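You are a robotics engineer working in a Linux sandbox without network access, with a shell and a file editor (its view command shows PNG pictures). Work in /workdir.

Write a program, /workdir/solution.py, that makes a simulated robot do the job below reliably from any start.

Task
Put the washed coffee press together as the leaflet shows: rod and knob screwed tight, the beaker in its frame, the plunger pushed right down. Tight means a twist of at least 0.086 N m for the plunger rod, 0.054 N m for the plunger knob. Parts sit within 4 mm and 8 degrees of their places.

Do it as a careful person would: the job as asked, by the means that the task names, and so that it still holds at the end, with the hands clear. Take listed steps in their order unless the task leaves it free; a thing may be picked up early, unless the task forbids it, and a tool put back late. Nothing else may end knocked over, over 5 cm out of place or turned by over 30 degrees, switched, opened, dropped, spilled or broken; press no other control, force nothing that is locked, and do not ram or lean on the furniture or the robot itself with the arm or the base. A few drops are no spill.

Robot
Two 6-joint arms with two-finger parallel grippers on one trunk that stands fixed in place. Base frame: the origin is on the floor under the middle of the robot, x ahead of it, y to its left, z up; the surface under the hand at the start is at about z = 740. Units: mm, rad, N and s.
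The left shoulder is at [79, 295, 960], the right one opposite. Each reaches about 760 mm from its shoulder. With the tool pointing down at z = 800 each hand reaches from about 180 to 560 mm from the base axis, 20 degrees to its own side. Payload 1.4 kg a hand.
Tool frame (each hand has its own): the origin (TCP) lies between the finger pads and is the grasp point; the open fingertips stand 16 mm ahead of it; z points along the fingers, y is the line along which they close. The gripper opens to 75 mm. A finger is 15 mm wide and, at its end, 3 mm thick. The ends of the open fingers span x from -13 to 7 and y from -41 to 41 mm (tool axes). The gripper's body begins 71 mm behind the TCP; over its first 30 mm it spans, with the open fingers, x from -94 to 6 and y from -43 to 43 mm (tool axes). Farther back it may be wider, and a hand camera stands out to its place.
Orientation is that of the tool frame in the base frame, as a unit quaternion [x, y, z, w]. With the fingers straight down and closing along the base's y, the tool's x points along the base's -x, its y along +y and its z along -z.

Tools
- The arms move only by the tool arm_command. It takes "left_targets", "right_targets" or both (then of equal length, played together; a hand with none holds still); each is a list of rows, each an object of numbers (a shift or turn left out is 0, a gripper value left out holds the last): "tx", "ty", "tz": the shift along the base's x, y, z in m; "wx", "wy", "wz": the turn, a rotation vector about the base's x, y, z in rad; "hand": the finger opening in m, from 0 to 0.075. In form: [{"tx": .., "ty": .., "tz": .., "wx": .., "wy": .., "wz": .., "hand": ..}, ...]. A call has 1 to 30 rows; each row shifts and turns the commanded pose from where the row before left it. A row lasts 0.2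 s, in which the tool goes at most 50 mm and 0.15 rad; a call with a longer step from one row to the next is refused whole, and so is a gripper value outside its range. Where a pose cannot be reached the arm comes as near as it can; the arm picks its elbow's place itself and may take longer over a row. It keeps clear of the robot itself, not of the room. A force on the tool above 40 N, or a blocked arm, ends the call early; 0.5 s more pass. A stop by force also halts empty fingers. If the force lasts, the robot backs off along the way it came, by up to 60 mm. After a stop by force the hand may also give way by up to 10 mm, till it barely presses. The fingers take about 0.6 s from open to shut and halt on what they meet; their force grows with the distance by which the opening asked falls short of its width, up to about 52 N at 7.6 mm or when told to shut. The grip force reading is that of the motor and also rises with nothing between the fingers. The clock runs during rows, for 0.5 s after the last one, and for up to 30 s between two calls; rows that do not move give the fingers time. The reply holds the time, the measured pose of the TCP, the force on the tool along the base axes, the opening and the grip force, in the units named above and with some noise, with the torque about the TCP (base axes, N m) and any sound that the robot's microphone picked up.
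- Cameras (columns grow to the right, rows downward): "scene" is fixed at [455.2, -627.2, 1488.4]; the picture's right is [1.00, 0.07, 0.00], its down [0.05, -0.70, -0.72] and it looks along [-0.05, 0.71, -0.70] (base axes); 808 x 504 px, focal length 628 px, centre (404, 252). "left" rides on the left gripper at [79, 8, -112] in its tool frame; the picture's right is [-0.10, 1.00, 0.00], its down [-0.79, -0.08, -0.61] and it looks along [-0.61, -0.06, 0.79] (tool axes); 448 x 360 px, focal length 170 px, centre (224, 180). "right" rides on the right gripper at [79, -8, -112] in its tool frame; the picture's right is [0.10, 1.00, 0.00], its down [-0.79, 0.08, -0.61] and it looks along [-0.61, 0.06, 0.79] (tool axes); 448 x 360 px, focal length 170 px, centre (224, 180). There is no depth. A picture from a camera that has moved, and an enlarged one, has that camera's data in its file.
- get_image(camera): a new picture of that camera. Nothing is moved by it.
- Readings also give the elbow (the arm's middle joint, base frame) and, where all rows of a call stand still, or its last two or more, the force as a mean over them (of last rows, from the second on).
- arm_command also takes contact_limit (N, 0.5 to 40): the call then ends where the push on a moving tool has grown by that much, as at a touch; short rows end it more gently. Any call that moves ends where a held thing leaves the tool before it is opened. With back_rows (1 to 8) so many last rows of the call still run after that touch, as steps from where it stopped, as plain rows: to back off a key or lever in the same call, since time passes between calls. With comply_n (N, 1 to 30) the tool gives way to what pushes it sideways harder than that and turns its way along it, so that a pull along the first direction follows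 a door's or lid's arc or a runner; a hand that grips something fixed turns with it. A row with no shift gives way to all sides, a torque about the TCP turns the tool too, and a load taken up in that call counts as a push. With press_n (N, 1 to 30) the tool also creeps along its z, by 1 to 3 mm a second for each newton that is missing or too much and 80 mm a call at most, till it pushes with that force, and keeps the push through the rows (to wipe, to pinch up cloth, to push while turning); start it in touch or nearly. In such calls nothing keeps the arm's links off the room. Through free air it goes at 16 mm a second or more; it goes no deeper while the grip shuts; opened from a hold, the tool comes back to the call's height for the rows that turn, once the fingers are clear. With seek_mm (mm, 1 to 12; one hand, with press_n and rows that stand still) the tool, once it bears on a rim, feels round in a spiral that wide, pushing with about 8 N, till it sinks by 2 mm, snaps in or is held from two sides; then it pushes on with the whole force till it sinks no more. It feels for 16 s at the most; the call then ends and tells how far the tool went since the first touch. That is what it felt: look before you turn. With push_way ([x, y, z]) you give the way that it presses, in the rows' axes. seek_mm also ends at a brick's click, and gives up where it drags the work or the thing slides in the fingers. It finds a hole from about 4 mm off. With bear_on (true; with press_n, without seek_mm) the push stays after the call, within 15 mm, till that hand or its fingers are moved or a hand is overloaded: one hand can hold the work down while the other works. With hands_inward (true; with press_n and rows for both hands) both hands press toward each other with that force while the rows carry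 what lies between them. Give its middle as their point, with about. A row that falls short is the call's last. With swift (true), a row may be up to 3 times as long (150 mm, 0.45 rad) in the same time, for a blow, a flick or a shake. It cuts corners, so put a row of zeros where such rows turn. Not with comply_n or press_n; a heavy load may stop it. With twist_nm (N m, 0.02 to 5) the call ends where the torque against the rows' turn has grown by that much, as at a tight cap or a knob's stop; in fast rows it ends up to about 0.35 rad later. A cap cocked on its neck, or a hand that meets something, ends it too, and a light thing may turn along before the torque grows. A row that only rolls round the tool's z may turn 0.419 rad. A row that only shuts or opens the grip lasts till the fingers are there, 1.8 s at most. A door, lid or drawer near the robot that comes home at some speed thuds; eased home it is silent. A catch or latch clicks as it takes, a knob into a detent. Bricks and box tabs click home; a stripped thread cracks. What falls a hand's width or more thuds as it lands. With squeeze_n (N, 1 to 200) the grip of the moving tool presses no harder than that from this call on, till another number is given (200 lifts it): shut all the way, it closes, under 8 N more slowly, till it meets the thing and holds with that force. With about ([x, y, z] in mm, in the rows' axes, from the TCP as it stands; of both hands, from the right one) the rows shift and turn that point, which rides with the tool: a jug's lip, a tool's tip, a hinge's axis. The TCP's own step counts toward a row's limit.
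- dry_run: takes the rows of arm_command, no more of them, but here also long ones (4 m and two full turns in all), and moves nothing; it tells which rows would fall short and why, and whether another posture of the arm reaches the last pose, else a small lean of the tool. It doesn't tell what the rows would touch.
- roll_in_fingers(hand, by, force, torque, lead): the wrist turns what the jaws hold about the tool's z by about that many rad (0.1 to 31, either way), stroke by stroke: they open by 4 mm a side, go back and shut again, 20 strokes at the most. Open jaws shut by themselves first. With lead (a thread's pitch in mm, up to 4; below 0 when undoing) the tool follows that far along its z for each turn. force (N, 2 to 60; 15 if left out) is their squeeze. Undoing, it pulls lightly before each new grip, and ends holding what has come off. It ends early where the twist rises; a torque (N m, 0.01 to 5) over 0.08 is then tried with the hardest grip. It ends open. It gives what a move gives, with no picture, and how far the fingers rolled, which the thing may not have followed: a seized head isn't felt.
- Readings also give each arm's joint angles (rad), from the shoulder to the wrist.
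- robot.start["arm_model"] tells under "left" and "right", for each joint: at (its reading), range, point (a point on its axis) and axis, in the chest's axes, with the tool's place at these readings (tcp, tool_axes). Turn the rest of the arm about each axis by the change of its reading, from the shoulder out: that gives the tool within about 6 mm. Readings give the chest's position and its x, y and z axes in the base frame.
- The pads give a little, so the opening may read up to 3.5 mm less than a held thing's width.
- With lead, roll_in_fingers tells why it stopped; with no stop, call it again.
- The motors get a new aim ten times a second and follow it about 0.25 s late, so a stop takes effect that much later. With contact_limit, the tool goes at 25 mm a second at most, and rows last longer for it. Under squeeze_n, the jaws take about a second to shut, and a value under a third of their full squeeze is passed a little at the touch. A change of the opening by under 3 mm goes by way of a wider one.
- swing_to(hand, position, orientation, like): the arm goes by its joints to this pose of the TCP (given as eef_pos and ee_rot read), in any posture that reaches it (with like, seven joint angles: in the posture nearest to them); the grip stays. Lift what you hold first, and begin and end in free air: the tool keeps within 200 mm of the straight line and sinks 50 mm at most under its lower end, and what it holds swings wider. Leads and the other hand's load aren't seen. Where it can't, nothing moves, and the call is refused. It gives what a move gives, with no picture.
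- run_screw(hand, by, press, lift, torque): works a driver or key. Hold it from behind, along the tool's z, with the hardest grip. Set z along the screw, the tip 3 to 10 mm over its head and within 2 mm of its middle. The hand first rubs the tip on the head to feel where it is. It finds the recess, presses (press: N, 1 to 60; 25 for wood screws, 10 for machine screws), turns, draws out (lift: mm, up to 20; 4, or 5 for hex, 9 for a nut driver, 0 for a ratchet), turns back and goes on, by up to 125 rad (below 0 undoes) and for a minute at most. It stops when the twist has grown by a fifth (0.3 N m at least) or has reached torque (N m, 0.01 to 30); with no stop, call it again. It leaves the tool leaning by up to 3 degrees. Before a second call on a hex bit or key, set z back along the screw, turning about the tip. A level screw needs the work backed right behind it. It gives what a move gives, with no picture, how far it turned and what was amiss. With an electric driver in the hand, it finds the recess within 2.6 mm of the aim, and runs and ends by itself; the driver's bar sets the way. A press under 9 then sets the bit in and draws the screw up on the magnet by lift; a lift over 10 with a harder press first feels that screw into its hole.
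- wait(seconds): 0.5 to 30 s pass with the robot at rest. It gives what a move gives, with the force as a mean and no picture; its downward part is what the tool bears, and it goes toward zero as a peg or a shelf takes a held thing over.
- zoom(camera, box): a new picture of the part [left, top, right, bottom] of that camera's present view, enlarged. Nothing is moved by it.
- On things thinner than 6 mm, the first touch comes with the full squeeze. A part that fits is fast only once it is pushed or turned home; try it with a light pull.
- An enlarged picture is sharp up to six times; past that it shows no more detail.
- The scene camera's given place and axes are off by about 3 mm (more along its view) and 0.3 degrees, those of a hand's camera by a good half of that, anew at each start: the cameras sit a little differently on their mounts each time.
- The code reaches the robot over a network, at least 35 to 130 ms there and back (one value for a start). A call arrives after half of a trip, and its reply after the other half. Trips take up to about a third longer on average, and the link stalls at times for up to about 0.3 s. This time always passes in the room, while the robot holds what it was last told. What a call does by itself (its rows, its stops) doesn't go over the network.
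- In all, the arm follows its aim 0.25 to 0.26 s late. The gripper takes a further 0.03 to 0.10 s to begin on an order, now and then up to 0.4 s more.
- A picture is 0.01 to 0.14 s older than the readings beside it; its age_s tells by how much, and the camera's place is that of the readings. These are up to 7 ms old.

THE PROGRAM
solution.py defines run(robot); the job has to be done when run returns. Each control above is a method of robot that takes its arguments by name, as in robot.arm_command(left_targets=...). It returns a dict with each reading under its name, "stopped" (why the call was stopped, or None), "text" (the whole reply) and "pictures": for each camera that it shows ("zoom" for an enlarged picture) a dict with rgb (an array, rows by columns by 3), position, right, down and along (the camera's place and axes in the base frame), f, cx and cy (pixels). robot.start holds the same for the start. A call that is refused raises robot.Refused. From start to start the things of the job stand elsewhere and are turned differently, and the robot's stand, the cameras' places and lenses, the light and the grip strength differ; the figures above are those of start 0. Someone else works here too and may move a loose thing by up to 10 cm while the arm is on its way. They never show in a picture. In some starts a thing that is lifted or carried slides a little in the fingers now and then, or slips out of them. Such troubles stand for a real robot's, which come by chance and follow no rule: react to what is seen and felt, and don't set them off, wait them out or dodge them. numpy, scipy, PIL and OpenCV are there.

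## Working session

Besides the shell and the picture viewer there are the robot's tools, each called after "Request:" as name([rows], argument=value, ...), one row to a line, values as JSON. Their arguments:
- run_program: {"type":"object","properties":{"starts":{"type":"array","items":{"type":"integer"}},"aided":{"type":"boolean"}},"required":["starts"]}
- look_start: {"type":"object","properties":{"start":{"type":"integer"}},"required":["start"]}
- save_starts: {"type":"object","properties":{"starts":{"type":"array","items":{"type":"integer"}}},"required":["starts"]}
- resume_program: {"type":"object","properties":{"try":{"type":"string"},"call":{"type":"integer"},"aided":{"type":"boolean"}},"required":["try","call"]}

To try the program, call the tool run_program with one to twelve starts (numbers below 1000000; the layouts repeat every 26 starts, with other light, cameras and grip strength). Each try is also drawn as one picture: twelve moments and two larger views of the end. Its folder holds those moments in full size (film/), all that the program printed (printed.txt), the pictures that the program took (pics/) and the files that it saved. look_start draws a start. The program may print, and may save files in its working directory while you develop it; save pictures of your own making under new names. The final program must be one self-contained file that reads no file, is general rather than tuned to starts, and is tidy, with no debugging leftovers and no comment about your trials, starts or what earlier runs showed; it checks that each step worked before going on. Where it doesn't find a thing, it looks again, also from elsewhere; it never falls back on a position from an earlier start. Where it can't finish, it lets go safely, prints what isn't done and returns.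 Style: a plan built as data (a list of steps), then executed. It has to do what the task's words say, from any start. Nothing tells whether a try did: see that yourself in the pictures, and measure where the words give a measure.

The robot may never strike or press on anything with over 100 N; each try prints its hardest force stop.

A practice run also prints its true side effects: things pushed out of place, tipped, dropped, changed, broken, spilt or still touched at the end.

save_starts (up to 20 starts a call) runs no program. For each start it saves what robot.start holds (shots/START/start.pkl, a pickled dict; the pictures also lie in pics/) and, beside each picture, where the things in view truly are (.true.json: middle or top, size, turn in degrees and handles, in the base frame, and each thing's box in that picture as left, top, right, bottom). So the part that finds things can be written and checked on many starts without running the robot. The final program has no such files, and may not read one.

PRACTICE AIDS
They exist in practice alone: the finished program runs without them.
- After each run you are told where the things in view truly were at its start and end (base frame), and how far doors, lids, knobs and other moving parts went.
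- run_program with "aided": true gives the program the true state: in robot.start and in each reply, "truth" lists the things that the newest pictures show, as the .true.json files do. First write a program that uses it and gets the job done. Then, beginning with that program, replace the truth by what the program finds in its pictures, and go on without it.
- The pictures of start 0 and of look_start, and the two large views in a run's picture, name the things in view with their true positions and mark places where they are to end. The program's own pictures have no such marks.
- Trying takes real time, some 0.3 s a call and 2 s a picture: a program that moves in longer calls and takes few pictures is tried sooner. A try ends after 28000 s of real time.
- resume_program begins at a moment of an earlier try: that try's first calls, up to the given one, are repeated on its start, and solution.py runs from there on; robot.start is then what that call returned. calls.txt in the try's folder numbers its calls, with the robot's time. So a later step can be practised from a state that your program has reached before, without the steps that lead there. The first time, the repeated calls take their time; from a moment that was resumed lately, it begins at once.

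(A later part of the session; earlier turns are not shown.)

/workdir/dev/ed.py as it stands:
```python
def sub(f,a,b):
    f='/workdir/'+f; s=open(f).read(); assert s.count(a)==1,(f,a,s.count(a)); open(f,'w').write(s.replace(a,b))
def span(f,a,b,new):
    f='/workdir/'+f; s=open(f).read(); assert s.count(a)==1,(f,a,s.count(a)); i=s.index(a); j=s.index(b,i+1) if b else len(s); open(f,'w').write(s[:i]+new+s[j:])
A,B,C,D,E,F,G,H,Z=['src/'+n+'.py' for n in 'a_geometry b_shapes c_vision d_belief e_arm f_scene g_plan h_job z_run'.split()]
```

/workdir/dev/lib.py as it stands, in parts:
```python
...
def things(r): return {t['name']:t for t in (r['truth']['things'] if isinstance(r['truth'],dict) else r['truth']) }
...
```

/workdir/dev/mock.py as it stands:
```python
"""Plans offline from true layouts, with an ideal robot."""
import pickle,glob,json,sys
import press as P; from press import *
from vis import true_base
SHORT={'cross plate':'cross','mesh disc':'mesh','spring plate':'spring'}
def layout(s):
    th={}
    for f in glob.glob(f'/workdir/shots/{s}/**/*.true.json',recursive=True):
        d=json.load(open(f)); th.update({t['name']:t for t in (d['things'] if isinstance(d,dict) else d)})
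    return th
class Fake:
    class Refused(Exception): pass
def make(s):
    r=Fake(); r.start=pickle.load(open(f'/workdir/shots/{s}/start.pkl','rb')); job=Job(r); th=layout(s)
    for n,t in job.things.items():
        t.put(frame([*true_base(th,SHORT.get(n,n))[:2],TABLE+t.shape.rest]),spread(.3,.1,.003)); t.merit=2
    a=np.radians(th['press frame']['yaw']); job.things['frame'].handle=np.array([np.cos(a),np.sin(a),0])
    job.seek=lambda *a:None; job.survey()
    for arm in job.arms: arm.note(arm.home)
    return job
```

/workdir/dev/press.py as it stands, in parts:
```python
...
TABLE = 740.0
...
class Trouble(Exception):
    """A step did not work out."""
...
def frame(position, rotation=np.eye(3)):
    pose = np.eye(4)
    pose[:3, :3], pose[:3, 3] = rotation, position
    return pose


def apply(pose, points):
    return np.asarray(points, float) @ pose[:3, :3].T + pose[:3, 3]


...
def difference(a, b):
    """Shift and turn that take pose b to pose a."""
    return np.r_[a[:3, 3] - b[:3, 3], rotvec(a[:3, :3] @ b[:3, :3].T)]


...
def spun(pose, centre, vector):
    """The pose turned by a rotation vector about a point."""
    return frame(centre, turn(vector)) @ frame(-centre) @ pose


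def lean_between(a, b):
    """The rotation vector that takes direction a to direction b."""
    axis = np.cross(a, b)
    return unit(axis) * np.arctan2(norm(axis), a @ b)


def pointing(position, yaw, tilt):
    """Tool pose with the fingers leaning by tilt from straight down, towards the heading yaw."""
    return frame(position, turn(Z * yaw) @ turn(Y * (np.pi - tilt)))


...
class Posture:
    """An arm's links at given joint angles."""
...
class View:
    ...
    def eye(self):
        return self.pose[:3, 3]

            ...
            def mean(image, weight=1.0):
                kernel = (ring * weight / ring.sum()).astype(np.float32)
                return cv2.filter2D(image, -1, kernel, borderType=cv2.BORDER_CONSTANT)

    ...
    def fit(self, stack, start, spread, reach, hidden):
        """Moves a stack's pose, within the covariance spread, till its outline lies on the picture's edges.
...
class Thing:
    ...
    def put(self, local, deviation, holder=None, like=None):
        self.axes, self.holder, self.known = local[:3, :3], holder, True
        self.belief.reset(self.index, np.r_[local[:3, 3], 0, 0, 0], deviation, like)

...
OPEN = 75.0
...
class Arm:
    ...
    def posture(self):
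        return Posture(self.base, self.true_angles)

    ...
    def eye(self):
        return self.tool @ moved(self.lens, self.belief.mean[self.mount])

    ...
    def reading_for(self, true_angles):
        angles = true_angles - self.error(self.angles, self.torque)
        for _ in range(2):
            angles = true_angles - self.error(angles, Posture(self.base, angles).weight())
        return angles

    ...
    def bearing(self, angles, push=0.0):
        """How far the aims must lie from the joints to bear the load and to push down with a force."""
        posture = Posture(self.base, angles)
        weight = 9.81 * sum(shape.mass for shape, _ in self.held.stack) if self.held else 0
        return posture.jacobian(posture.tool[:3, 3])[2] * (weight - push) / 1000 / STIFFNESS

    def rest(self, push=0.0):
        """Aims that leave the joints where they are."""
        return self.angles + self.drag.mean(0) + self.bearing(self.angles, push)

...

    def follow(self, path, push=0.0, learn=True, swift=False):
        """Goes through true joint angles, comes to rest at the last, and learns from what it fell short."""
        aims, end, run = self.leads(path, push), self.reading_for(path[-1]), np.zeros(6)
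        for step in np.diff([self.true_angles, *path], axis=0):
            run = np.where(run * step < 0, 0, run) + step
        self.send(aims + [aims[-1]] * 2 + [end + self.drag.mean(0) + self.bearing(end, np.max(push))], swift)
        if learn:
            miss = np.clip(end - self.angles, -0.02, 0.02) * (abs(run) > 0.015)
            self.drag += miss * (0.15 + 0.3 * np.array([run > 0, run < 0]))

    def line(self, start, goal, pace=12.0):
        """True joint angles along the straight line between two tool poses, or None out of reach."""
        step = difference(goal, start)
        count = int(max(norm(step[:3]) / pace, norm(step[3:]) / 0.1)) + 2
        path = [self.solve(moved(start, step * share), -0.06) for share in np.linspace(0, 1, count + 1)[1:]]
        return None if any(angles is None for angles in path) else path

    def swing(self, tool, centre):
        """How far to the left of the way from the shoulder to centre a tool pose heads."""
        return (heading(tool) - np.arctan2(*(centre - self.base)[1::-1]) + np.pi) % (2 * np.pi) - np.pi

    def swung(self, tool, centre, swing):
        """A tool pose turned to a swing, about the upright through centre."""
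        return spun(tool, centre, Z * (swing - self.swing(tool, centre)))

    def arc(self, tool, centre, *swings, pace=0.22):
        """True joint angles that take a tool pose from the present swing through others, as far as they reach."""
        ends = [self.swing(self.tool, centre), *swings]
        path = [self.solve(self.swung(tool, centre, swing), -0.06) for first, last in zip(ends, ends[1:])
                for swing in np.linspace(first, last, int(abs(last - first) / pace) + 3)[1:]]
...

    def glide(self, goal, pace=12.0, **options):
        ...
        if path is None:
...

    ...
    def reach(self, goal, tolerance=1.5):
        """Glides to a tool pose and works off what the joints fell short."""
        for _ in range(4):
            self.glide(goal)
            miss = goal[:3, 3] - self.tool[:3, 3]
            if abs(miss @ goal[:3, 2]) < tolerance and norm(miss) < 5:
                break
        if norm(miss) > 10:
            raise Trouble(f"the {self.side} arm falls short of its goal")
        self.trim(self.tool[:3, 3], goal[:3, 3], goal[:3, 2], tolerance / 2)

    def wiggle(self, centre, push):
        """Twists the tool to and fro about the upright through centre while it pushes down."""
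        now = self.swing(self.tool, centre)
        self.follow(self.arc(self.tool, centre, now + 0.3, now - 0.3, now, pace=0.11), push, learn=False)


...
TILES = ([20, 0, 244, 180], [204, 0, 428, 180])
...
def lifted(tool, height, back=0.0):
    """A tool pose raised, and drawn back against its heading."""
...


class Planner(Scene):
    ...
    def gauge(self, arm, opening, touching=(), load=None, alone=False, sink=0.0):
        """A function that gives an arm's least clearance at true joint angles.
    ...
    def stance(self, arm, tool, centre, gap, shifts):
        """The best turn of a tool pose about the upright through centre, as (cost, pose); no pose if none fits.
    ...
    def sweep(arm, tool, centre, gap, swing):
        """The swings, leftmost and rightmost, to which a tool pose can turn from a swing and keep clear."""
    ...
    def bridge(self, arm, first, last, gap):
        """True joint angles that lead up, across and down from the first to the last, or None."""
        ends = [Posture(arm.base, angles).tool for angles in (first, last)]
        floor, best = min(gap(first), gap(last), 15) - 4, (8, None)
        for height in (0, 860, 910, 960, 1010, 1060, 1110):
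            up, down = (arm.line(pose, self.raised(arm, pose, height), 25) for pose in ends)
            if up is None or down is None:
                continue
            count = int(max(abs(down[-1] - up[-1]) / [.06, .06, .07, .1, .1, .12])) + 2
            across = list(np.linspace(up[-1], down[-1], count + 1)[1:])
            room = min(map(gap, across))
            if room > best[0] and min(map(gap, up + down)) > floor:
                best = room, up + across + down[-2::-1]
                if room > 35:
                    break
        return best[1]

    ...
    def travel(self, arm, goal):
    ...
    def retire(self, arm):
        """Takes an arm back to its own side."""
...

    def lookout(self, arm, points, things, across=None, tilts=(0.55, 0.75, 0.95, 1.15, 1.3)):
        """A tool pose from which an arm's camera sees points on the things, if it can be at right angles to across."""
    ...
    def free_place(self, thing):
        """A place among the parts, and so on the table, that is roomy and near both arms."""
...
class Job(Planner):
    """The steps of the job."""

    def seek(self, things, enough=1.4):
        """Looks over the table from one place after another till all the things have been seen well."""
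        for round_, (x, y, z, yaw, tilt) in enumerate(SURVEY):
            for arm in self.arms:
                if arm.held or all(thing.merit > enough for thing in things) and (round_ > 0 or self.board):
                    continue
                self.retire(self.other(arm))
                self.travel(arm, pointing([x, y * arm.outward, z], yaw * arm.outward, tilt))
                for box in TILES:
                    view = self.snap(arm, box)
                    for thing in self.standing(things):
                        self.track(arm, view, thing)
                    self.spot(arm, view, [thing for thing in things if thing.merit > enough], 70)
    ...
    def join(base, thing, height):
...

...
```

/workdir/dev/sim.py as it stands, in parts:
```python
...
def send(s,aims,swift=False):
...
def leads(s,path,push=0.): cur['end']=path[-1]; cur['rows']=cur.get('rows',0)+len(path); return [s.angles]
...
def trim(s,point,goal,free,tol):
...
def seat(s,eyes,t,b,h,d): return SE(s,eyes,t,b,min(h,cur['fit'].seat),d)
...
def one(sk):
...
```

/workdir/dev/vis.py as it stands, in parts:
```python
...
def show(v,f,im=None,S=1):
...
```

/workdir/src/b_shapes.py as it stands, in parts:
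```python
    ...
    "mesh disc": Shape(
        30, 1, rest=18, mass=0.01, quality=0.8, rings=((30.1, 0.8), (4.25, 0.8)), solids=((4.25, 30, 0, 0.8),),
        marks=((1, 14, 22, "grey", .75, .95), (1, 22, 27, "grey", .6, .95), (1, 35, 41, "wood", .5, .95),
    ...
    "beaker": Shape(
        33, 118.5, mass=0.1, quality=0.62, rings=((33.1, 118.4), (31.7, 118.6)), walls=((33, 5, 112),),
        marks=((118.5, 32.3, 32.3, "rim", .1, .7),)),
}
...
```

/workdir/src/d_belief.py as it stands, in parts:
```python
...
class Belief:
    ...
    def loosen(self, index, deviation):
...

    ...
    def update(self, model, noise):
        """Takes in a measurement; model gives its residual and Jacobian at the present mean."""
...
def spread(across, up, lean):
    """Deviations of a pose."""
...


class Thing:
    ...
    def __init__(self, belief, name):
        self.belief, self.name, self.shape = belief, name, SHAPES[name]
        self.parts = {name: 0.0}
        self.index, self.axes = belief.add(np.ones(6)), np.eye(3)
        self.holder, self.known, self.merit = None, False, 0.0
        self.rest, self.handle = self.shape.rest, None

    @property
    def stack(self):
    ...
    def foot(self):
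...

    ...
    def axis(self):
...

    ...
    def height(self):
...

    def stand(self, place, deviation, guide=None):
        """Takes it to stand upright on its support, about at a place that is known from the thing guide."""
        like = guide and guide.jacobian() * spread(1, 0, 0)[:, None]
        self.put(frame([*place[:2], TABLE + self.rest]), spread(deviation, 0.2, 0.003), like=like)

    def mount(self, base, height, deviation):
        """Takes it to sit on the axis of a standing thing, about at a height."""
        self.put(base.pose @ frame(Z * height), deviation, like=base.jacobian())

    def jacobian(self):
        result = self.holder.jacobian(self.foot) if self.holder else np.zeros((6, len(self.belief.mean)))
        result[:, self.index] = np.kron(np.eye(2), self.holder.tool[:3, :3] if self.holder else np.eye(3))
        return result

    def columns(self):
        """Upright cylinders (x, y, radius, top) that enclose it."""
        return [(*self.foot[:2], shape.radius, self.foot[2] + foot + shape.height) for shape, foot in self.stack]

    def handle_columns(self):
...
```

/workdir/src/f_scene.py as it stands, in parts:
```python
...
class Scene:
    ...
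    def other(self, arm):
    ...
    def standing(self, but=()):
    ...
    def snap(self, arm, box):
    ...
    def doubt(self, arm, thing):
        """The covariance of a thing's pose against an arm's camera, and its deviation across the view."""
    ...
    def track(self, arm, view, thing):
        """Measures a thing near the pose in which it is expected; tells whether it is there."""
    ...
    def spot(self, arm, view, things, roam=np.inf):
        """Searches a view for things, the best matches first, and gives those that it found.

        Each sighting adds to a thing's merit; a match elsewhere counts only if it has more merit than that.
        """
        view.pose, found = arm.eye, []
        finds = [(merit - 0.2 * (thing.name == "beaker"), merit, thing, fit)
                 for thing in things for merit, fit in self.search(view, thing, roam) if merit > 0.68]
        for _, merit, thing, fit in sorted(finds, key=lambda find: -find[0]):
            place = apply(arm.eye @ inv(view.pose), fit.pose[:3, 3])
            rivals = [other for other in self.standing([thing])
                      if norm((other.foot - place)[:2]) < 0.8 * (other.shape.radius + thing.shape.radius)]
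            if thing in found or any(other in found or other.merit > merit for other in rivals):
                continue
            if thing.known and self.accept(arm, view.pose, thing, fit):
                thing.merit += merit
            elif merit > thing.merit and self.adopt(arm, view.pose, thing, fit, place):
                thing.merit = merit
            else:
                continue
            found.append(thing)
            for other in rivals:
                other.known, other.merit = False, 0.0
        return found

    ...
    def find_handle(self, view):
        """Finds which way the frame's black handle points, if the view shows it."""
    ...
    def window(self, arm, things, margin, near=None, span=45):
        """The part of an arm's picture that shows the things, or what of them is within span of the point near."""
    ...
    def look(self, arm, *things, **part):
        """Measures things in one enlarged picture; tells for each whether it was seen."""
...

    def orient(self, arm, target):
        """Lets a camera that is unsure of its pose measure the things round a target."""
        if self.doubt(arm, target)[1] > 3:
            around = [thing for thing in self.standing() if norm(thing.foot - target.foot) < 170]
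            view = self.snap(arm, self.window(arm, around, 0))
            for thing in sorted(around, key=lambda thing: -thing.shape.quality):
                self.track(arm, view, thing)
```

View /workdir/tmp/a.png

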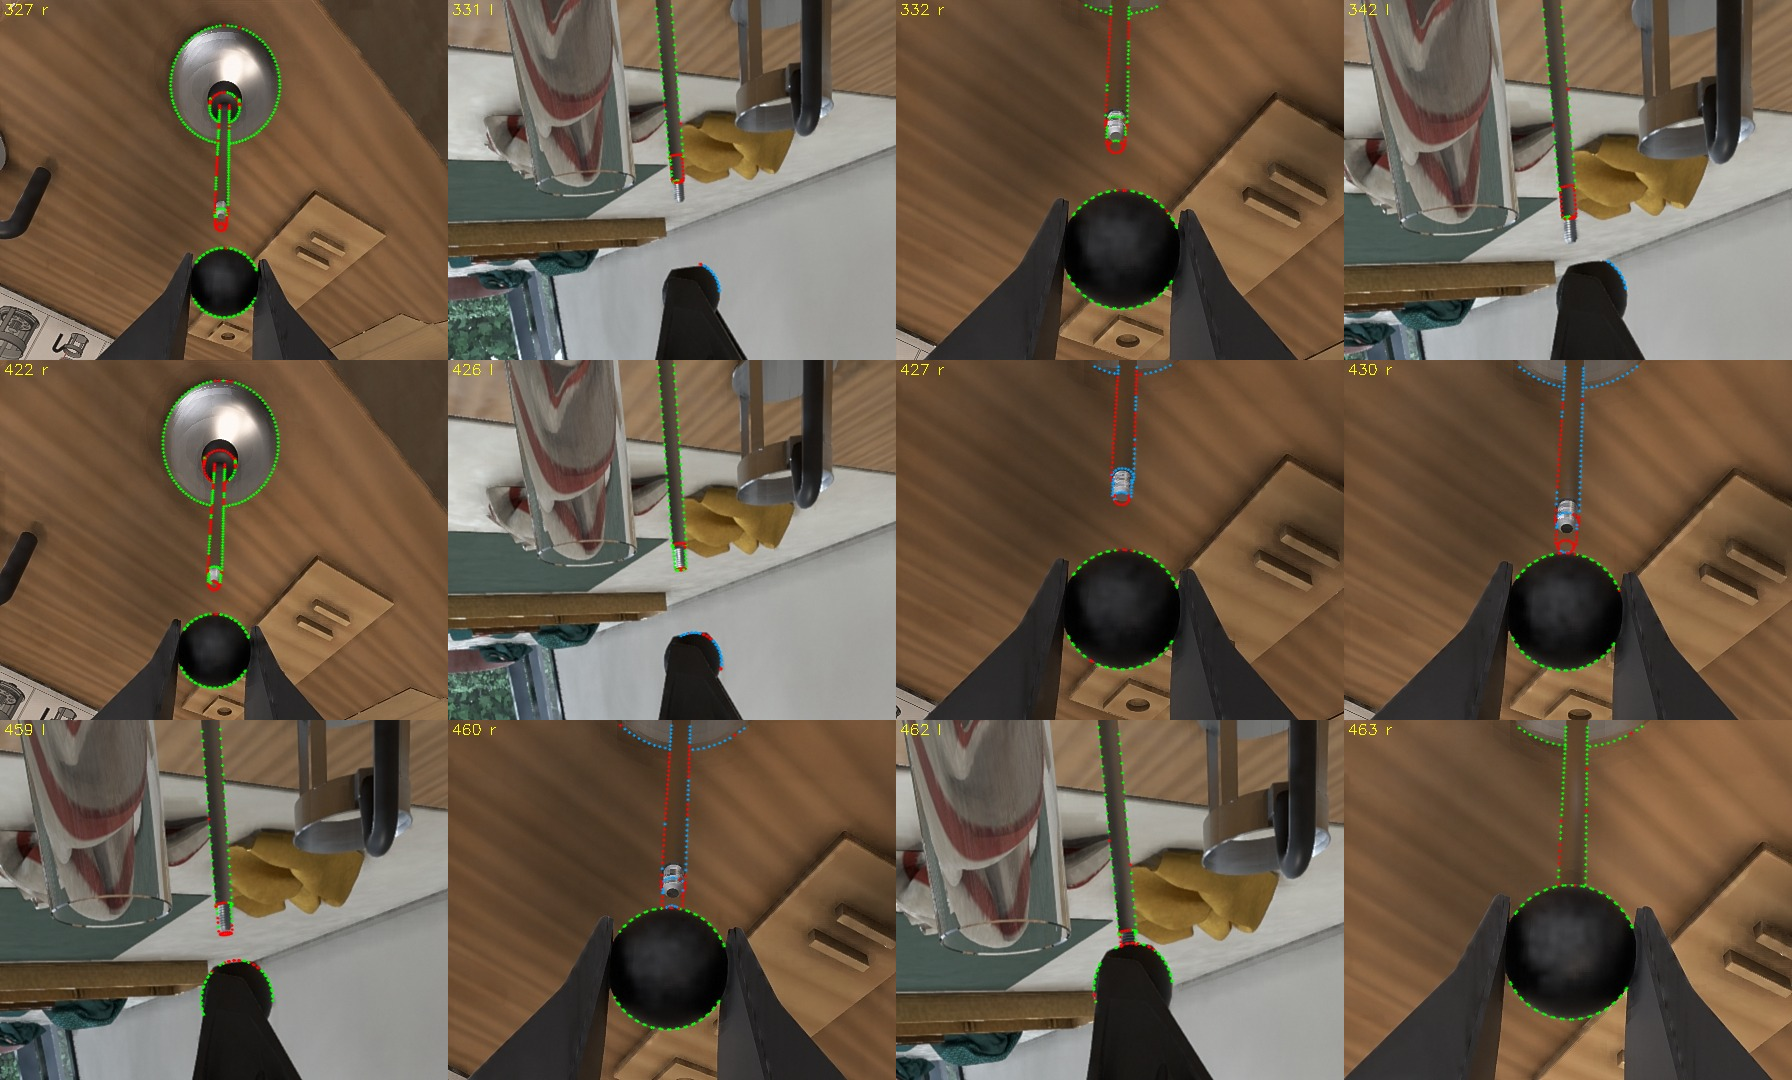

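```bash
cd /workdir; cp -r src src_old3; cd dev; python3 - <<'E'
from ed import *
# shapes
sub(B,'rings=((30.1, 0.8), (4.25, 0.8)), solids=((4.25, 30, 0, 0.8),),','rings=((30.1, 0.8), (4.25, 0.8)), solids=((4.25, 30, -2.4, 0.8),),')
sub(B,'''rings=((33.1, 118.4), (31.7, 118.6)), walls=((33, 5, 112),),
        marks=''','''rings=((33.1, 118.4), (31.7, 118.6), (32.6, 1)), walls=((33, 5, 112),),
        solids=((31.6, 32.3, 0, 117.5),), marks=''')
# things
sub(D,'''        self.holder, self.known, self.merit = None, False, 0.0
        self.rest, self.handle = self.shape.rest, None
''','''        self.holder, self.known, self.merit = None, False, 0.0
        self.rest, self.fallen, self.handle = self.shape.rest, False, None
        self.base, self.level = None, 0.0
''')
span(D,'''    def stand(self, place''','''    def jacobian(self):''','''    def stand(self, place, deviation, guide=None):
        """Takes it to stand upright on its support, about at a place that is known from the thing guide."""
        like = guide and guide.jacobian() * spread(1, 0, 0)[:, None]
        up, lean = (4, 0.04) if self.fallen else (0.2, 0.003)
        self.put(frame([*place[:2], TABLE + self.rest]), spread(deviation, up, lean), like=like)

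    def mount(self, base, level, doubt):
        """Takes it to sit on the axis of a standing thing, about at a level, and to be measured on its own."""
        base.parts = {name: foot for name, foot in base.parts.items() if name not in self.parts}
        self.put(base.pose @ frame(Z * level), spread(0.25, doubt, 0.01), like=base.jacobian())
        self.base, self.level = base, level

    def merge(self, level):
        """Makes it a part of the thing that it sits on."""
        self.base.parts.update({name: level + foot for name, foot in self.parts.items()})
        self.known, self.level = False, level

''')
# arm
span(E,'''    def follow(self''','''    def line(self''','''    def follow(self, path, push=0.0, touch=False, swift=False):
        """Goes through true joint angles and comes to rest at the last.

        Unless it is meant to touch, it learns from what it fell short, or finds that something is in the way.
        """
        aims, end, run = self.leads(path, push), self.reading_for(path[-1]), np.zeros(6)
        for step in np.diff([self.true_angles, *path], axis=0):
            run = np.where(run * step < 0, 0, run) + step
        self.send(aims + [aims[-1]] * 2 + [end + self.drag.mean(0) + self.bearing(end, np.max(push))], swift)
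        if touch:
            return
        if norm(difference(Posture(self.base, path[-1]).tool, self.tool)[:3]) > 18:
            raise Trouble(f"something is in the way of the {self.side} arm")
        miss = np.clip(end - self.angles, -0.02, 0.02) * (abs(run) > 0.015)
        self.drag += miss * (0.15 + 0.3 * np.array([run > 0, run < 0]))

''')
s=open('/workdir/'+E).read().replace('learn=False','touch=True'); open('/workdir/'+E,'w').write(s)
sub(E,'''        for _ in range(4):
            self.glide(goal)
            miss = goal[:3, 3] - self.tool[:3, 3]
            if abs(miss @ goal[:3, 2]) < tolerance and norm(miss) < 5:
                break
        if norm(miss) > 10:
            raise Trouble(f"the {self.side} arm falls short of its goal")
''','''        for again in range(4):
            self.glide(goal)
            miss = goal[:3, 3] - self.tool[:3, 3]
            if abs(miss @ goal[:3, 2]) < tolerance and norm(miss) < 5:
                break
            if again and norm(miss) > 9:
                raise Trouble(f"the {self.side} arm falls short of its goal")
''')
# scene
sub(F,'''            rivals = [other for other in self.standing([thing])
                      if norm((other.foot - place)[:2]) < 0.8 * (other.shape.radius + thing.shape.radius)]
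''','''            rivals = [other for other in self.standing([thing]) if not (thing.fallen or other.fallen)
                      and norm((other.foot - place)[:2]) < 0.8 * (other.shape.radius + thing.shape.radius)]
''')
span(F,'''    def orient(self''',None,'''    def orient(self, arm, target):
        """Lets a camera that has just come measure the whole of a target and the things round it."""
        around = [thing for thing in self.standing() if norm(thing.foot - target.foot) < 170]
        view = self.snap(arm, self.window(arm, around if self.doubt(arm, target)[1] > 3 else [target], 0))
        for thing in sorted(around, key=lambda thing: -thing.shape.quality):
            self.track(arm, view, thing)


''')
sub(G,'for height in (0, 860, 910, 960, 1010, 1060, 1110):','for height in (0, 860, 910, 960, 1010, 1060, 1110) if arm.held else (930, 980, 1030, 1080, 1120, 0):')
E
cat > /workdir/src/h_job.py <<'E'
# ---------------------------------------------------------------- handling the parts

@dataclass
class Grip:
    """How a part is held: at which height and how far ahead of the TCP, how wide it is there, how hard.

    The hand leans by one of the tilts, and comes and goes the way (up, back).
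    """
    height: float
    ahead: float
    width: float
    force: float
    opening: float = OPEN
    tilts: tuple = (0.26, 0.4, 0.55, 0.7, 0.1)
    way: tuple = (1, 0)

    def clear(self, distance):
        return distance * np.array(self.way)


@dataclass
class Fitting:
    """How a part goes onto another; heights are on the axis of that other one.

    The part's entry, a height on its own axis, is lined up with the mouth within tolerance and dipped in.
    The hand then takes it further by slide, and its foot ends at seat. The cameras take in span round the mouth.
    """
    part: str
    onto: str
    mouth: float
    seat: float
    dip: float
    tolerance: float
    entry: float = 0.0
    slide: float = 0.0
    span: float = 45.0


GRIPS = {
    "cross plate": Grip(12.5, 10, 8, 25, opening=34),
    "mesh disc": Grip(0.5, 9, 60, 15),
    "spring plate": Grip(1.5, 9, 59, 15),
    "rod": Grip(128, 2, 6, 200, opening=30),
    "lid": Grip(32, 9, 18.4, 25, opening=44, tilts=(0.4, 0.55, 0.26, 0.7)),
    "knob": Grip(12.5, 8, 26.4, 35, opening=52),
    "plunger": Grip(160.5, 5, 26.4, 200, opening=52, tilts=(0.55, 0.7, 0.4, 0.9, 1.1, 1.25)),
    "beaker": Grip(86, 8, 66, 35, tilts=(1.27, 1.15, 1.38), way=(0, 1)),
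}
SURVEY = ((310, 140, 1010, -0.2, 0.3), (340, 200, 1010, -0.3, 0.75), (320, 260, 1000, 0.2, 0.45),
          (330, 60, 980, -0.5, 0.6), (400, 230, 980, -0.7, 0.5), (260, 200, 980, -0.5, 0.1))


class Job(Planner):
    """The steps of the job."""

    def seek(self, things, enough, roam):
        """Looks over the table from one place after another till all the things have been seen well enough.

        At first they are sought within roam of where they were, then everywhere.
        """
        for round_, (x, y, z, yaw, tilt) in enumerate(SURVEY):
            for arm in self.arms:
                if arm.held or all(thing.merit > enough for thing in things):
                    continue
                self.retire(self.other(arm))
                self.travel(arm, pointing([x, y * arm.outward, z], yaw * arm.outward, tilt))
                for box in TILES:
                    view = self.snap(arm, box)
                    for thing in self.standing():
                        self.track(arm, view, thing)
                    self.spot(arm, view, [thing for thing in things if thing.merit > enough], 70)
                    self.spot(arm, view, [thing for thing in things if thing.merit <= enough], roam if round_ < 3 else np.inf)
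                    if self.things["frame"].known and self.things["frame"].handle is None:
                        view.pose = arm.eye
                        self.find_handle(view)
        missing = [thing.name for thing in things if not thing.known]
        if missing:
            raise Trouble("could not find the " + ", the ".join(missing))

    def pair(self, fit):
        return self.things[fit.part], self.things[fit.onto]

    # ---- taking and leaving

    @staticmethod
    def lies_flat(thing):
        """Whether a thing lies so low that only the very fingertips can take it."""
        return thing.fallen and GRIPS[thing.name].height < 5

    def grasp(self, thing, foot, tilt):
        """A tool pose that holds the thing, were its foot there; it is still to be turned about the upright."""
        grip = GRIPS[thing.name]
        return pointing(foot + Z * grip.height, 0, tilt) @ frame(-Z * (15 if self.lies_flat(thing) else grip.ahead))

    def delivery(self, arm, thing, tool, goal, near, slide):
        """The best turn of a tool pose that holds a thing at the goal, slides it down and leaves it, as (cost, pose)."""
        grip = GRIPS[thing.name]
        gap = self.gauge(arm, grip.width + 10, [thing, *near], (thing, inv(tool) @ frame(goal)), alone=True)
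        return self.stance(arm, tool, goal, gap, [(30, 0), (-slide, 0), grip.clear(45) - [slide, 0]])

    def choose_grasp(self, thing, goal, near, slide):
        """The arm and tool pose that best take the thing, and then can put its foot at the goal."""
        grip, best = GRIPS[thing.name], (np.inf, None, None)
        for arm, (rank, tilt) in product(self.arms, enumerate(grip.tilts)):
            if arm.held or 0.3 * rank > best[0]:
                continue
            gap = self.gauge(arm, grip.opening, [thing], alone=True)
            cost, pose = self.stance(arm, self.grasp(thing, thing.foot, tilt), thing.foot, gap, [(30, 0), grip.clear(55)])
            if cost + 0.3 * rank < best[0]:
                cost += 0.3 * rank + self.delivery(arm, thing, self.grasp(thing, goal, tilt), goal, near, slide)[0]
                best = min(best, (cost, arm, pose), key=lambda choice: choice[0])
        if best[1] is None:
            raise Trouble(f"no way to take the {thing.name}")
        return best[1:]

    def relocate(self, arm, thing):
        """Searches, from where an arm is, for a thing that is not where it was."""
        thing.merit = 0.0
        if not self.spot(arm, self.snap(arm, [74, 0, 374, 241]), [thing], 130):
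            raise Trouble(f"the {thing.name} is not where it was")

    def pick(self, thing, goal, near=(), slide=0.0):
        """Takes a thing up so that it can be brought to the goal; gives the arm that holds it."""
        grip = GRIPS[thing.name]
        for _ in range(4):
            if thing.holder:
                return thing.holder
            arm, pose = self.choose_grasp(thing, goal, near, slide)
            offset = inv(frame(thing.foot)) @ pose
            self.retire(self.other(arm))
            self.travel(arm, lifted(pose, *grip.clear(55)))
            arm.grip(grip.opening)
            if not self.look(arm, thing)[0] or norm(difference(frame(thing.foot) @ offset, pose)) > 20:
                self.relocate(arm, thing)
                continue
            arm.glide(lifted(frame(thing.foot) @ offset, *grip.clear(12 + 20 * grip.way[1])))
            if self.look(arm, thing)[0]:
                self.close_on(arm, thing, frame(thing.foot) @ offset)
            if not thing.holder:
                arm.grip(grip.opening)
                arm.glide(lifted(frame(thing.foot) @ offset, *grip.clear(55)))
        raise Trouble(f"could not take the {thing.name}")

    def close_on(self, arm, thing, pose):
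        """Goes to a tool pose, shuts the fingers on a thing and lifts it, if they hold it."""
        grip = GRIPS[thing.name]
        arm.reach(lifted(pose, 4 * self.lies_flat(thing)))
        if self.lies_flat(thing):
            arm.glide(pose, 3, push=3, touch=True)
        arm.grip(0, grip.force)
        if self.between(arm, thing):
            local = inv(arm.tool) @ thing.pose
            local[1, 3] -= apply(local, Z * grip.height)[1]
            thing.put(local, [1.5, 0.8, 1.5, 0.02, 0.05, 0.02], arm)
            arm.held = thing
            arm.glide(lifted(arm.tool, 30), 6)
            self.check_hold(arm)

    @staticmethod
    def between(arm, thing):
        """Whether the fingers stand as wide as the thing."""
        return -4 < arm.opening - GRIPS[thing.name].width < 2

    def check_hold(self, arm):
        if not self.between(arm, arm.held):
            raise Trouble(f"the {arm.held.name} is out of the hand")

    def release(self, arm):
        arm.send([arm.rest()])
        arm.grip(min(GRIPS[arm.held.name].width + 18, OPEN))
        arm.held.rest, arm.held.fallen, arm.held = 0.0, False, None

    @staticmethod
    def upright(arm):
        """The tool pose that stands an arm's load upright on its foot."""
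        return spun(arm.tool, arm.held.foot, lean_between(arm.held.axis, Z))

    def carry(self, arm, goal, near=(), slide=0.0):
        """Brings an arm's load, upright, to a little above the place where its foot is to be."""
        thing = arm.held
        tool = frame(goal - thing.foot) @ self.upright(arm)
        pose = self.delivery(arm, thing, tool, goal, near, slide)[1]
        if pose is None:
            raise Trouble(f"no way to bring the {thing.name} to its place")
        self.travel(arm, lifted(pose, 30))

    def lower(self, arm, place, push=0.0):
        """Takes an arm's load down, upright, till its foot is at a place; the push sets in on the way."""
        thing = arm.held
        path = arm.line(arm.tool, frame(place - thing.foot) @ self.upright(arm), 5)
        if path is None:
            raise Trouble(f"the {arm.side} arm cannot lower the {thing.name}")
        arm.follow(path, np.linspace(0, push, len(path)), touch=True)

    def set_down(self, arm, place):
        thing = arm.held
        self.carry(arm, place)
        self.look(arm, thing)
        self.lower(arm, place - Z * 2)
        place = thing.foot
        self.release(arm)
        thing.stand(place, 2, thing)
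        arm.glide(lifted(arm.tool, *GRIPS[thing.name].clear(45)))
        if not self.look(arm, thing)[0]:
            raise Trouble(f"the {thing.name} does not stand where it was put")

    # ---- putting one part on another

    def watch(self, eyes, arm, target, fit, covered=False):
        """Measures an arm's load and its target with the cameras of the eyes; a covered target need not show."""
        thing = arm.held
        for span in (fit.span, 200, 200):
            seen = np.any([self.look(eye, target, thing, near=target.point(fit.mouth), span=span) for eye in eyes], 0)
            self.check_hold(arm)
            if seen[1] and (seen[0] or covered):
                return
            self.belief.loosen(target.index, spread(3, 0, 0) * ~seen[0])
            self.belief.loosen(thing.index, spread(3, 3, 0.1) * ~seen[1])
        raise Trouble(f"lost sight of the {(target if seen[1] else thing).name}")

    def align(self, arm, target, fit, hover=9.0):
        """Holds the load so that a turn of the shoulder alone takes its entry to the mouth; gives how far it is above."""
        thing = arm.held
        for _ in range(12):
            self.watch([self.other(arm), arm], arm, target, fit)
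            point, goal = thing.point(fit.entry), target.point(fit.mouth)
            way, lean = arm.posture.jacobian(point)[:3, 1], lean_between(thing.axis, target.axis)
            above = (point - goal)[2]
            miss = norm(point - goal - way * above / way[2])
            if norm(lean) > 0.04 or miss > 5 or not 3 < above < hover + 7:
                arm.glide(frame(goal + way * hover / way[2] - point) @ spun(arm.tool, point, lean), 6)
            elif miss > fit.tolerance:
                arm.trim(point, goal, way, fit.tolerance / 2)
            else:
                return above
        raise Trouble(f"could not line the {thing.name} up")

    def entered(self, eyes, arm, target, fit):
        """Whether the entry of an arm's load is seen to be dipped into the target's mouth."""
        thing = arm.held
        self.belief.loosen(target.index, spread(2, 0, 0))
        self.belief.loosen(thing.index, [0.5, 0.2, 0.5, 0.01, 0.03, 0.01])
        self.watch(eyes, arm, target, fit, covered=True)
        offset = thing.point(fit.entry) - target.point(fit.mouth)
        inside = offset[2] < -0.6 * fit.dip and norm(offset[:2]) < 7 and thing.axis[2] > 0.99
        if inside:
            target.stand(thing.point(fit.entry), 1.5, thing)
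        return inside

    def post(self, watcher, target, height, across=None):
        """Brings a camera to where it sees a target's axis about a height."""
        points = np.array([target.point(height + up) + out for up in (-8, 0, 10, 25) for out in (0 * X, 8 * X, -8 * X, 8 * Y, -8 * Y)])
        self.travel(watcher, self.lookout(watcher, points, [target], across))

    def present(self, thing, target, fit):
        """Holds a thing over its target, with the other hand's camera looking on; gives the arm that holds it."""
        arm = self.pick(thing, target.point(fit.mouth - fit.entry), [target], fit.slide)
        watcher = self.other(arm)
        self.retire(watcher)
        self.carry(arm, target.point(fit.mouth - fit.entry), [target], fit.slide)
        self.look(arm, thing, target)
        self.post(watcher, target, fit.mouth, target.foot - arm.eye[:3, 3])
        self.orient(watcher, target)
        return arm

    def insert(self, fit):
        """Takes a part and dips it onto or into its target; gives the arm that holds it.

        The last bit is a turn of the shoulder alone: the other joints stick meanwhile, which makes that way true.
        """
        thing, target = self.pair(fit)
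        arm = self.present(thing, target, fit)
        for _ in range(4):
            descent = self.align(arm, target, fit) + fit.dip + 3
            shoulder = np.eye(6)[1] / -arm.posture.jacobian(thing.point(fit.entry))[2, 1]
            arm.follow([arm.true_angles + shoulder * down for down in np.linspace(0, descent, 9)[1:]], touch=True)
            for again in (True, False):
                if self.entered([self.other(arm), arm], arm, target, fit):
                    return arm
                if again:
                    arm.wiggle(thing.point(fit.entry), 3)
            arm.glide(lifted(arm.tool, 14), 6)
        raise Trouble(f"the {thing.name} does not go onto the {target.name}")

    def leave(self, arm, base, level):
        """Lets a part go on its base and draws the hand off."""
        thing = arm.held
        self.release(arm)
        thing.mount(base, level, 2)
        arm.glide(lifted(arm.tool, *GRIPS[thing.name].clear(max(45, base.point(base.height + 35)[2] - arm.tool[2, 3]))))

    def measure(self, eyes, thing, doubt):
        """Measures the level at which a thing sits on its base; tells whether it was seen."""
        base = thing.base
        base.stand(base.foot, 2, base)
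        thing.mount(base, thing.level, doubt)
        seen = np.any([self.look(eye, base, thing, near=thing.foot, span=2.5 * base.height) for eye in eyes], 0)[1]
        thing.level = (thing.foot - base.foot)[2]
        return seen

    def confirm(self, fit, leeway=2.5):
        """Makes sure, if need be from other places, that a part is down at its seat, and adds it to its base."""
        thing, base = self.pair(fit)
        for watcher in (None, *self.arms):
            if watcher:
                self.retire(self.other(watcher))
                self.post(watcher, base, fit.seat + thing.height / 2)
            thing.level = fit.seat
            eyes = [eye for eye in self.arms if norm(eye.eye[:3, 3] - thing.point(thing.height)) < 400]
            if eyes and self.measure(eyes, thing, leeway) and abs(thing.level - fit.seat) < leeway:
                return thing.merge(fit.seat)
        raise Trouble(f"the {thing.name} is not seen to be down on the {base.name}")

    @staticmethod
    def stroke(arm, path, push):
        """Turns through true joint angles, pushing down harder towards the end; gives the twist there."""
        arm.send(arm.leads(path, np.interp(np.arange(len(path))[::-1], [3, 7], [push, 7])), swift=True)
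        twist = arm.twist
        arm.send([arm.rest()])
        return twist

    def choose_winding(self, thing, base):
        """The arm and tool pose that turn a thing on its base with the longest strokes."""
        best = 0.0, None, None
        for tilt, arm in product((0.26, 0.4, 0.55, 0.7), self.arms):
            gap = self.gauge(arm, GRIPS[thing.name].width + 18, [thing, base], alone=True)
            pose = self.stance(arm, self.grasp(thing, thing.foot, tilt), thing.foot, gap, [(45, 0)])[1]
            if pose is not None:
                angle = np.ptp(self.sweep(arm, pose, thing.foot, gap, arm.swing(pose, thing.foot)))
                best = max(best, (angle - tilt + 0.3 * (norm(arm.tool[:3, 3] - pose[:3, 3]) < 80), arm, pose), key=lambda way: way[0])
        if best[1] is None:
            raise Trouble(f"no way to turn the {thing.name}")
        return best[1:]

    # ---- the steps; each can be taken up again after a mishap

    def survey(self):
        """Finds all the parts, and the board that some of them stand on."""
        self.seek(list(self.things.values()), 1.4, np.inf)
        mesh, rod = (self.things[name].foot for name in ("mesh disc", "rod"))
        self.board = [(*place[:2], 62, TABLE + 8) for place in np.linspace(mesh, rod, 4)]
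        self.board += [(*self.things[name].foot[:2], 26, TABLE + 18) for name in ("mesh disc", "spring plate")]

    def make_room(self):
        """Stands the cross plate where both hands can work on it."""
        base = self.things["cross plate"]
        place = self.free_place(base)
        if base.holder or norm(place - base.foot) > 1:
            self.set_down(self.pick(base, place), place)

    def stack(self, fit):
        """Lays a part over the stud or the rod, takes it down as far as the hand can go, and lets it settle."""
        thing, base = self.pair(fit)
        if not thing.holder and norm((thing.foot - base.foot)[:2]) < 5:
            thing.mount(base, fit.seat, 2)
        if not thing.base:
            arm = self.insert(fit)
            if fit.slide:
                self.lower(arm, base.point(fit.mouth - fit.entry - fit.slide))
            self.leave(arm, base, fit.seat)
        self.confirm(fit, 2.5 + fit.slide / 60)

    def start_thread(self, fit):
        """Sets a part on its thread, turns it back and then forward as far as the hand can, and lets it go."""
        thing, base = self.pair(fit)
        if thing.base:
            return
        arm = self.insert(fit)
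        self.retire(self.other(arm))
        tool, centre, middle = self.upright(arm), thing.foot, arm.swing(arm.tool, thing.foot)
        first, last = self.sweep(arm, tool, centre, self.gauge(arm, arm.opening + 18, [thing, base]), middle)
        arm.follow(arm.arc(tool, centre, min(first, last + 2.4)), 3, touch=True)
        self.stroke(arm, arm.arc(tool, centre, last), 7)
        if not self.entered([arm], arm, base, fit):
            raise Trouble(f"the {thing.name} has come off the thread")
        level = (thing.foot - base.foot)[2]
        self.release(arm)
        thing.mount(base, level, 1.5)
        arm.follow(arm.arc(self.grasp(thing, thing.foot, np.arccos(-tool[2, 2])), thing.foot, middle))
        arm.glide(lifted(arm.tool, 40))

    def tighten(self, fit, tight, push):
        """Screws a part down, stroke by stroke, till it is at its seat and the twist has grown by more than tight."""
        (thing, base), grip, twists = self.pair(fit), GRIPS[fit.part], self.twists.setdefault(fit.part, [])
        thing.mount(base, thing.level, 1.5)
        arm, pose = self.choose_winding(thing, base)
        offset, middle = inv(frame(thing.foot)) @ pose, arm.swing(pose, thing.foot)
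        self.retire(self.other(arm))
        self.travel(arm, lifted(pose, 40))
        arm.grip(grip.width + 18)
        if not self.measure([arm], thing, 1.5):
            raise Trouble(f"the {thing.name} is not seen on its thread")
        arm.glide(frame(thing.foot) @ offset)
        while len(twists) < 70:
            first, last = self.sweep(arm, frame(thing.foot) @ offset, thing.foot, self.gauge(arm, arm.opening, [thing, base]), middle)
            arm.follow(arm.arc(frame(thing.foot) @ offset, thing.foot, first), swift=True)
            if not (self.measure([arm], thing, 1) or self.measure([arm], thing, 2)):
                raise Trouble(f"the {thing.name} is not seen on its thread")
            pose = arm.swung(frame(thing.foot) @ offset, thing.foot, first)
            if norm(difference(pose, arm.tool)[:3]) > 2.5:
                arm.reach(pose, 2.5)
            arm.grip(0, grip.force)
            if not self.between(arm, thing):
                raise Trouble(f"the fingers missed the {thing.name}")
            twists.append(self.stroke(arm, arm.arc(arm.tool, thing.point(grip.height), last), push))
            arm.grip(grip.width + 18)
            if thing.level < fit.seat + 1.5 and len(twists) > 4 and twists[-1] - np.median(twists[:6]) > 1.25 * tight:
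                arm.follow(arm.arc(frame(thing.foot) @ offset, thing.foot, middle), swift=True)
                arm.glide(lifted(arm.tool, 40))
                return self.confirm(fit)
        raise Trouble(f"the {thing.name} does not get tight")

    def sink_plunger(self, fit, push):
        """Puts the plunger into the beaker and pushes it to the bottom; the lid stays behind on the rim."""
        plunger, beaker = self.pair(fit)
        plunger.name = "plunger"
        if not plunger.base:
            arm = self.insert(fit)
            self.lower(arm, beaker.point(fit.seat), push)
            del plunger.parts["lid"]
            beaker.parts["lid"] = fit.mouth - 13
            beaker.stand(plunger.foot, 2, plunger)
            self.leave(arm, beaker, fit.seat)
        self.confirm(fit)

    def frame_beaker(self, fit, push):
        """Stands the beaker, with all that is in it, in the frame."""
        beaker, holder = self.pair(fit)
        if not beaker.base:
            arm = self.insert(fit)
            self.lower(arm, holder.point(fit.seat), push)
            holder.stand(beaker.foot, 2, beaker)
            self.leave(arm, holder, fit.seat)
        self.confirm(fit)

    def withdraw(self):
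        """Takes both hands clear of the work."""
        for arm in sorted(self.arms, key=lambda arm: -arm.tool[2, 3]):
            self.retire(arm)

    # ---- when a step goes wrong

    def recover(self):
        """Notes what has been dropped, takes both hands clear, and looks again where everything stands."""
        for arm in self.arms:
            with suppress(*self.mishaps):
                arm.send([arm.rest()] * 3)
                if arm.held and not self.between(arm, arm.held):
                    arm.held.rest, arm.held.fallen = 1.0, True
                    arm.held.stand(arm.held.foot, 30)
                    arm.held = None
                if not arm.held:
                    arm.grip(min(arm.opening + 18, OPEN))
                if arm.held or self.gauge(arm, arm.opening)(arm.true_angles) < 40:
                    arm.glide(lifted(arm.tool, 40), 6, touch=True)
        for thing in self.standing():
            if thing.base:
                thing.merge(thing.level)
        if self.board:
            for thing in self.standing():
                thing.merit = 0.0
            self.things["frame"].handle = None
            self.seek(self.standing(), 0.6, 130)

    def attempt(self, step, arguments):
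        """Does a step, anew if it goes wrong; gives what was wrong the last time if it never works."""
        for _ in range(6):
            try:
                return step(self, *arguments)
            except self.mishaps as mishap:
                reason = str(mishap)
            with suppress(*self.mishaps):
                self.recover()
        return reason

    def give_up(self):
        """Puts down what the hands hold, and takes them clear."""
        for arm in self.arms:
            with suppress(*self.mishaps):
                if arm.held:
                    self.set_down(arm, self.free_place(arm.held))
            with suppress(*self.mishaps):
                if arm.held:
                    self.release(arm)
        with suppress(*self.mishaps):
            self.withdraw()


E
cat > /workdir/src/z_run.py <<'E'
# ---------------------------------------------------------------- the plan

MESH = Fitting("mesh disc", "cross plate", mouth=18, seat=2.1, dip=6, tolerance=0.5)
SPRING = Fitting("spring plate", "cross plate", mouth=18, seat=3.2, dip=6, tolerance=0.5)
ROD = Fitting("rod", "cross plate", mouth=18, seat=7, dip=3, tolerance=0.45)
LID = Fitting("lid", "cross plate", mouth=155, seat=12, dip=10, tolerance=0.5, entry=20, slide=88, span=200)
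KNOB = Fitting("knob", "cross plate", mouth=155, seat=148, dip=3, tolerance=0.45, span=70)
PLUNGER = Fitting("cross plate", "beaker", mouth=118.5, seat=3, dip=8, tolerance=0.7, slide=115)
BEAKER = Fitting("beaker", "frame", mouth=73, seat=5.5, dip=8, tolerance=0.6, slide=67)

PLAN = [
    ("find the parts", Job.survey),
    ("stand the cross plate within reach of both hands", Job.make_room),
    ("lay the mesh disc on the cross plate", Job.stack, MESH),
    ("lay the spring plate on the mesh disc", Job.stack, SPRING),
    ("set the rod on its thread", Job.start_thread, ROD),
    ("screw the rod tight", Job.tighten, ROD, 0.086, 17),
    ("slide the lid onto the rod", Job.stack, LID),
    ("set the knob on its thread", Job.start_thread, KNOB),
    ("screw the knob tight", Job.tighten, KNOB, 0.054, 13),
    ("push the plunger right down in the beaker", Job.sink_plunger, PLUNGER, 10),
    ("stand the beaker in its frame", Job.frame_beaker, BEAKER, 4),
    ("take the hands clear", Job.withdraw),
]


def run(robot):
    job = Job(robot)
    for number, (_, step, *arguments) in enumerate(PLAN):
        reason = job.attempt(step, arguments)
        if reason:
            job.give_up()
            print(f"Stopped: {reason}. Not done: " + "; ".join(label for label, *_ in PLAN[number:]) + ".")
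            return
    print("The coffee press is put together.")
E
cd /workdir/dev; python3 - <<'E'
from ed import *
sub(H,'''    """The steps of the job."""

''','''    """The steps of the job."""

    def __init__(self, robot):
        super().__init__(robot)
        self.mishaps, self.twists = (Trouble, robot.Refused, np.linalg.LinAlgError), {}

''')
E
cat sim.py; cat build.sh; cat t_res.py
```

```text
"""Runs the whole plan with an ideal robot and ideal sight, to test the planning."""
import sys,traceback,time; sys.path.insert(0,'/workdir/dev')
import os; os.environ['OMP_NUM_THREADS']='1'; os.environ['OPENBLAS_NUM_THREADS']='1'
from mock import *
np.set_printoptions(precision=2,suppress=True,linewidth=200)
notes=[]; cur={}
def send(s,aims,swift=False):
    s.note(s.reading_for(cur['end']) if cur.get('end') is not None else s.angles); cur['end']=None
Arm.send=send
L=Arm.leads
def leads(s,path,push=0.): cur['end']=path[-1]; cur['rows']=cur.get('rows',0)+len(path); return [s.angles]
Arm.leads=leads
Arm.anchor=lambda s:None
def trim(s,point,goal,free,tol):
    miss=(np.eye(3)-np.outer(free,free)/(free@free))@(goal-point); s.note(s.reading_for(solve(s.base,frame(miss)@s.tool)))
Arm.trim=trim
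def grip(s,o,f=200):
    if o: s.opening=o
    else:
        t=min([t for t in cur['job'].things.values() if t.known and t.name in GRIPS],key=lambda t:norm(t.point(GRIPS[t.name].height)-s.tool[:3,3])); s.opening=GRIPS[t.name].width-2
Arm.grip=grip
Scene.look=lambda s,arm,*th,**k:[True]*len(th)
Scene.orient=lambda *a:None
S=Job.stroke
def stroke(s,arm,path,p):
    a=abs(path[0]-path[-1])[5]; S(arm,path,p); cur['n']=cur.get('n',0)+1; cur['ang']=a; return .1+.2*(cur['n']>4)
Job.stroke=stroke
SE=Job.seat
def seat(s,eyes,t,b,h,d): return SE(s,eyes,t,b,min(h,cur['fit'].seat),d)
Job.seat=seat
CG=Job.choose_grasp
def cg(s,t,*a):
    r=CG(s,t,*a); notes.append(f'{t.name[:2]}:{r[0].side[0]}{np.arccos(-r[1][2,2]):.2f}'); return r
Job.choose_grasp=cg
def variant(s,k):
    job=make(s)
    if k:
        rng=np.random.default_rng(1000*s+k); T=job.things
        if k%2:
            for t in T.values(): t.put(frame(t.foot*[1,-1,1]),spread(.3,.1,.003))
        shift=np.r_[rng.uniform(-20,20),rng.uniform(-30,30),0]
        for t in T.values(): t.put(frame(t.foot+shift),spread(.3,.1,.003))
        for n in rng.permutation(['cross plate','lid','knob','frame','beaker'])[:2]:
            for _ in range(50):
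                a=rng.uniform(0,7); p=T[n].foot+rng.uniform(30,90)*np.array([np.cos(a),np.sin(a),0])
                if 260<p[0]<660 and all(norm((p-o.foot)[:2])>o.shape.radius+T[n].shape.radius+45+25*('frame' in (o.name,n)) for o in T.values() if o is not T[n]): T[n].put(frame(p),spread(.3,.1,.003)); break
        for _ in range(50):
            a=rng.uniform(0,7); T['frame'].handle=np.array([np.cos(a),np.sin(a),0])
            if all(norm((T['frame'].foot+75*T['frame'].handle-o.foot)[:2])>o.shape.radius+20 for o in T.values() if o.name!='frame'): break
        job.survey()
    return job
def one(sk):
    s,k=sk; notes.clear(); cur.clear(); job=cur['job']=variant(s,k); t0=time.time(); ok=True
    try:
        for label,step,*a in PLAN[1:]:
            cur.update(n=0,fit=a[0] if a else None); step(job,*a)
            if step is Job.tighten: notes.append('sw%.1f'%cur['ang'])
            if step is Job.make_room: notes.append(str([int(norm((job.things['cross plate'].foot-a.base)[:2])) for a in job.arms]))
    except Trouble as e: notes.append(f'FAIL {step.__name__}: {e} @'+traceback.extract_tb(sys.exc_info()[2])[-2].name); ok=False; pickle.dump(job.things and {n:(t.foot,t.known) for n,t in job.things.items()},open(f'/workdir/tmp/fail{s}_{k}.pkl','wb'))
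    except Exception as e: notes.append(traceback.format_exc()[-500:]); ok=False
    return ok,f'{s}/{k} {time.time()-t0:.0f}s '+' '.join(notes)
if __name__=='__main__':
    from multiprocessing import Pool
    ks=eval(sys.argv[1]); ss=eval(sys.argv[2]) if len(sys.argv)>2 else range(13)
    res=Pool(2).map(one,[(s,k) for k in ks for s in ss],1)
    for ok,t in res:
        if not ok or len(res)<=13: print(t if len(res)<=13 else t.split()[0]+' '+t[t.find('FAIL'):])
    print(sum(r[0] for r in res),'of',len(res))
cd /workdir/src && cat [a-z]_*.py > /workdir/dev/press.py
import sys,glob,pickle; sys.path.insert(0,'/workdir/dev')
from press import *
np.set_printoptions(precision=2,suppress=True,linewidth=200)
def load(run,n):
    job,side,pic=pickle.load(open(sorted(glob.glob(f'/workdir/runs/{run}*'))[-1]+f'/s{n:04d}.pkl','rb')); arm=job.arms[side=='right']
    for t in job.things.values(): t.shape=SHAPES[t.name]
    return job,arm,View(pic,arm.eye,arm.tone)
if __name__=='__main__':
  for a in sys.argv[2:]:
    run,n=a.split(':'); job,arm,v=load(run,int(n)); t=job.things[sys.argv[1]]
    cov,ac=job.doubt(arm,t); f=v.fit(t.stack,t.pose,4*cov+np.diag(spread(.5,.5,.005)**2),3,job.cover(t))
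    R=np.kron(np.eye(2),v.pose[:3,:3].T); k=np.array([1,1,1,57,57,57])
    print(a,arm.side,'q%.2f'%f.quality,'res',R@difference(f.pose,t.pose)*k,'sd fit',np.sqrt(np.diag(R@f.covariance@R.T))*k,'sd prior',np.sqrt(np.diag(R@cov@R.T))*k,'dist %.0f'%norm(t.foot-v.eye))
```

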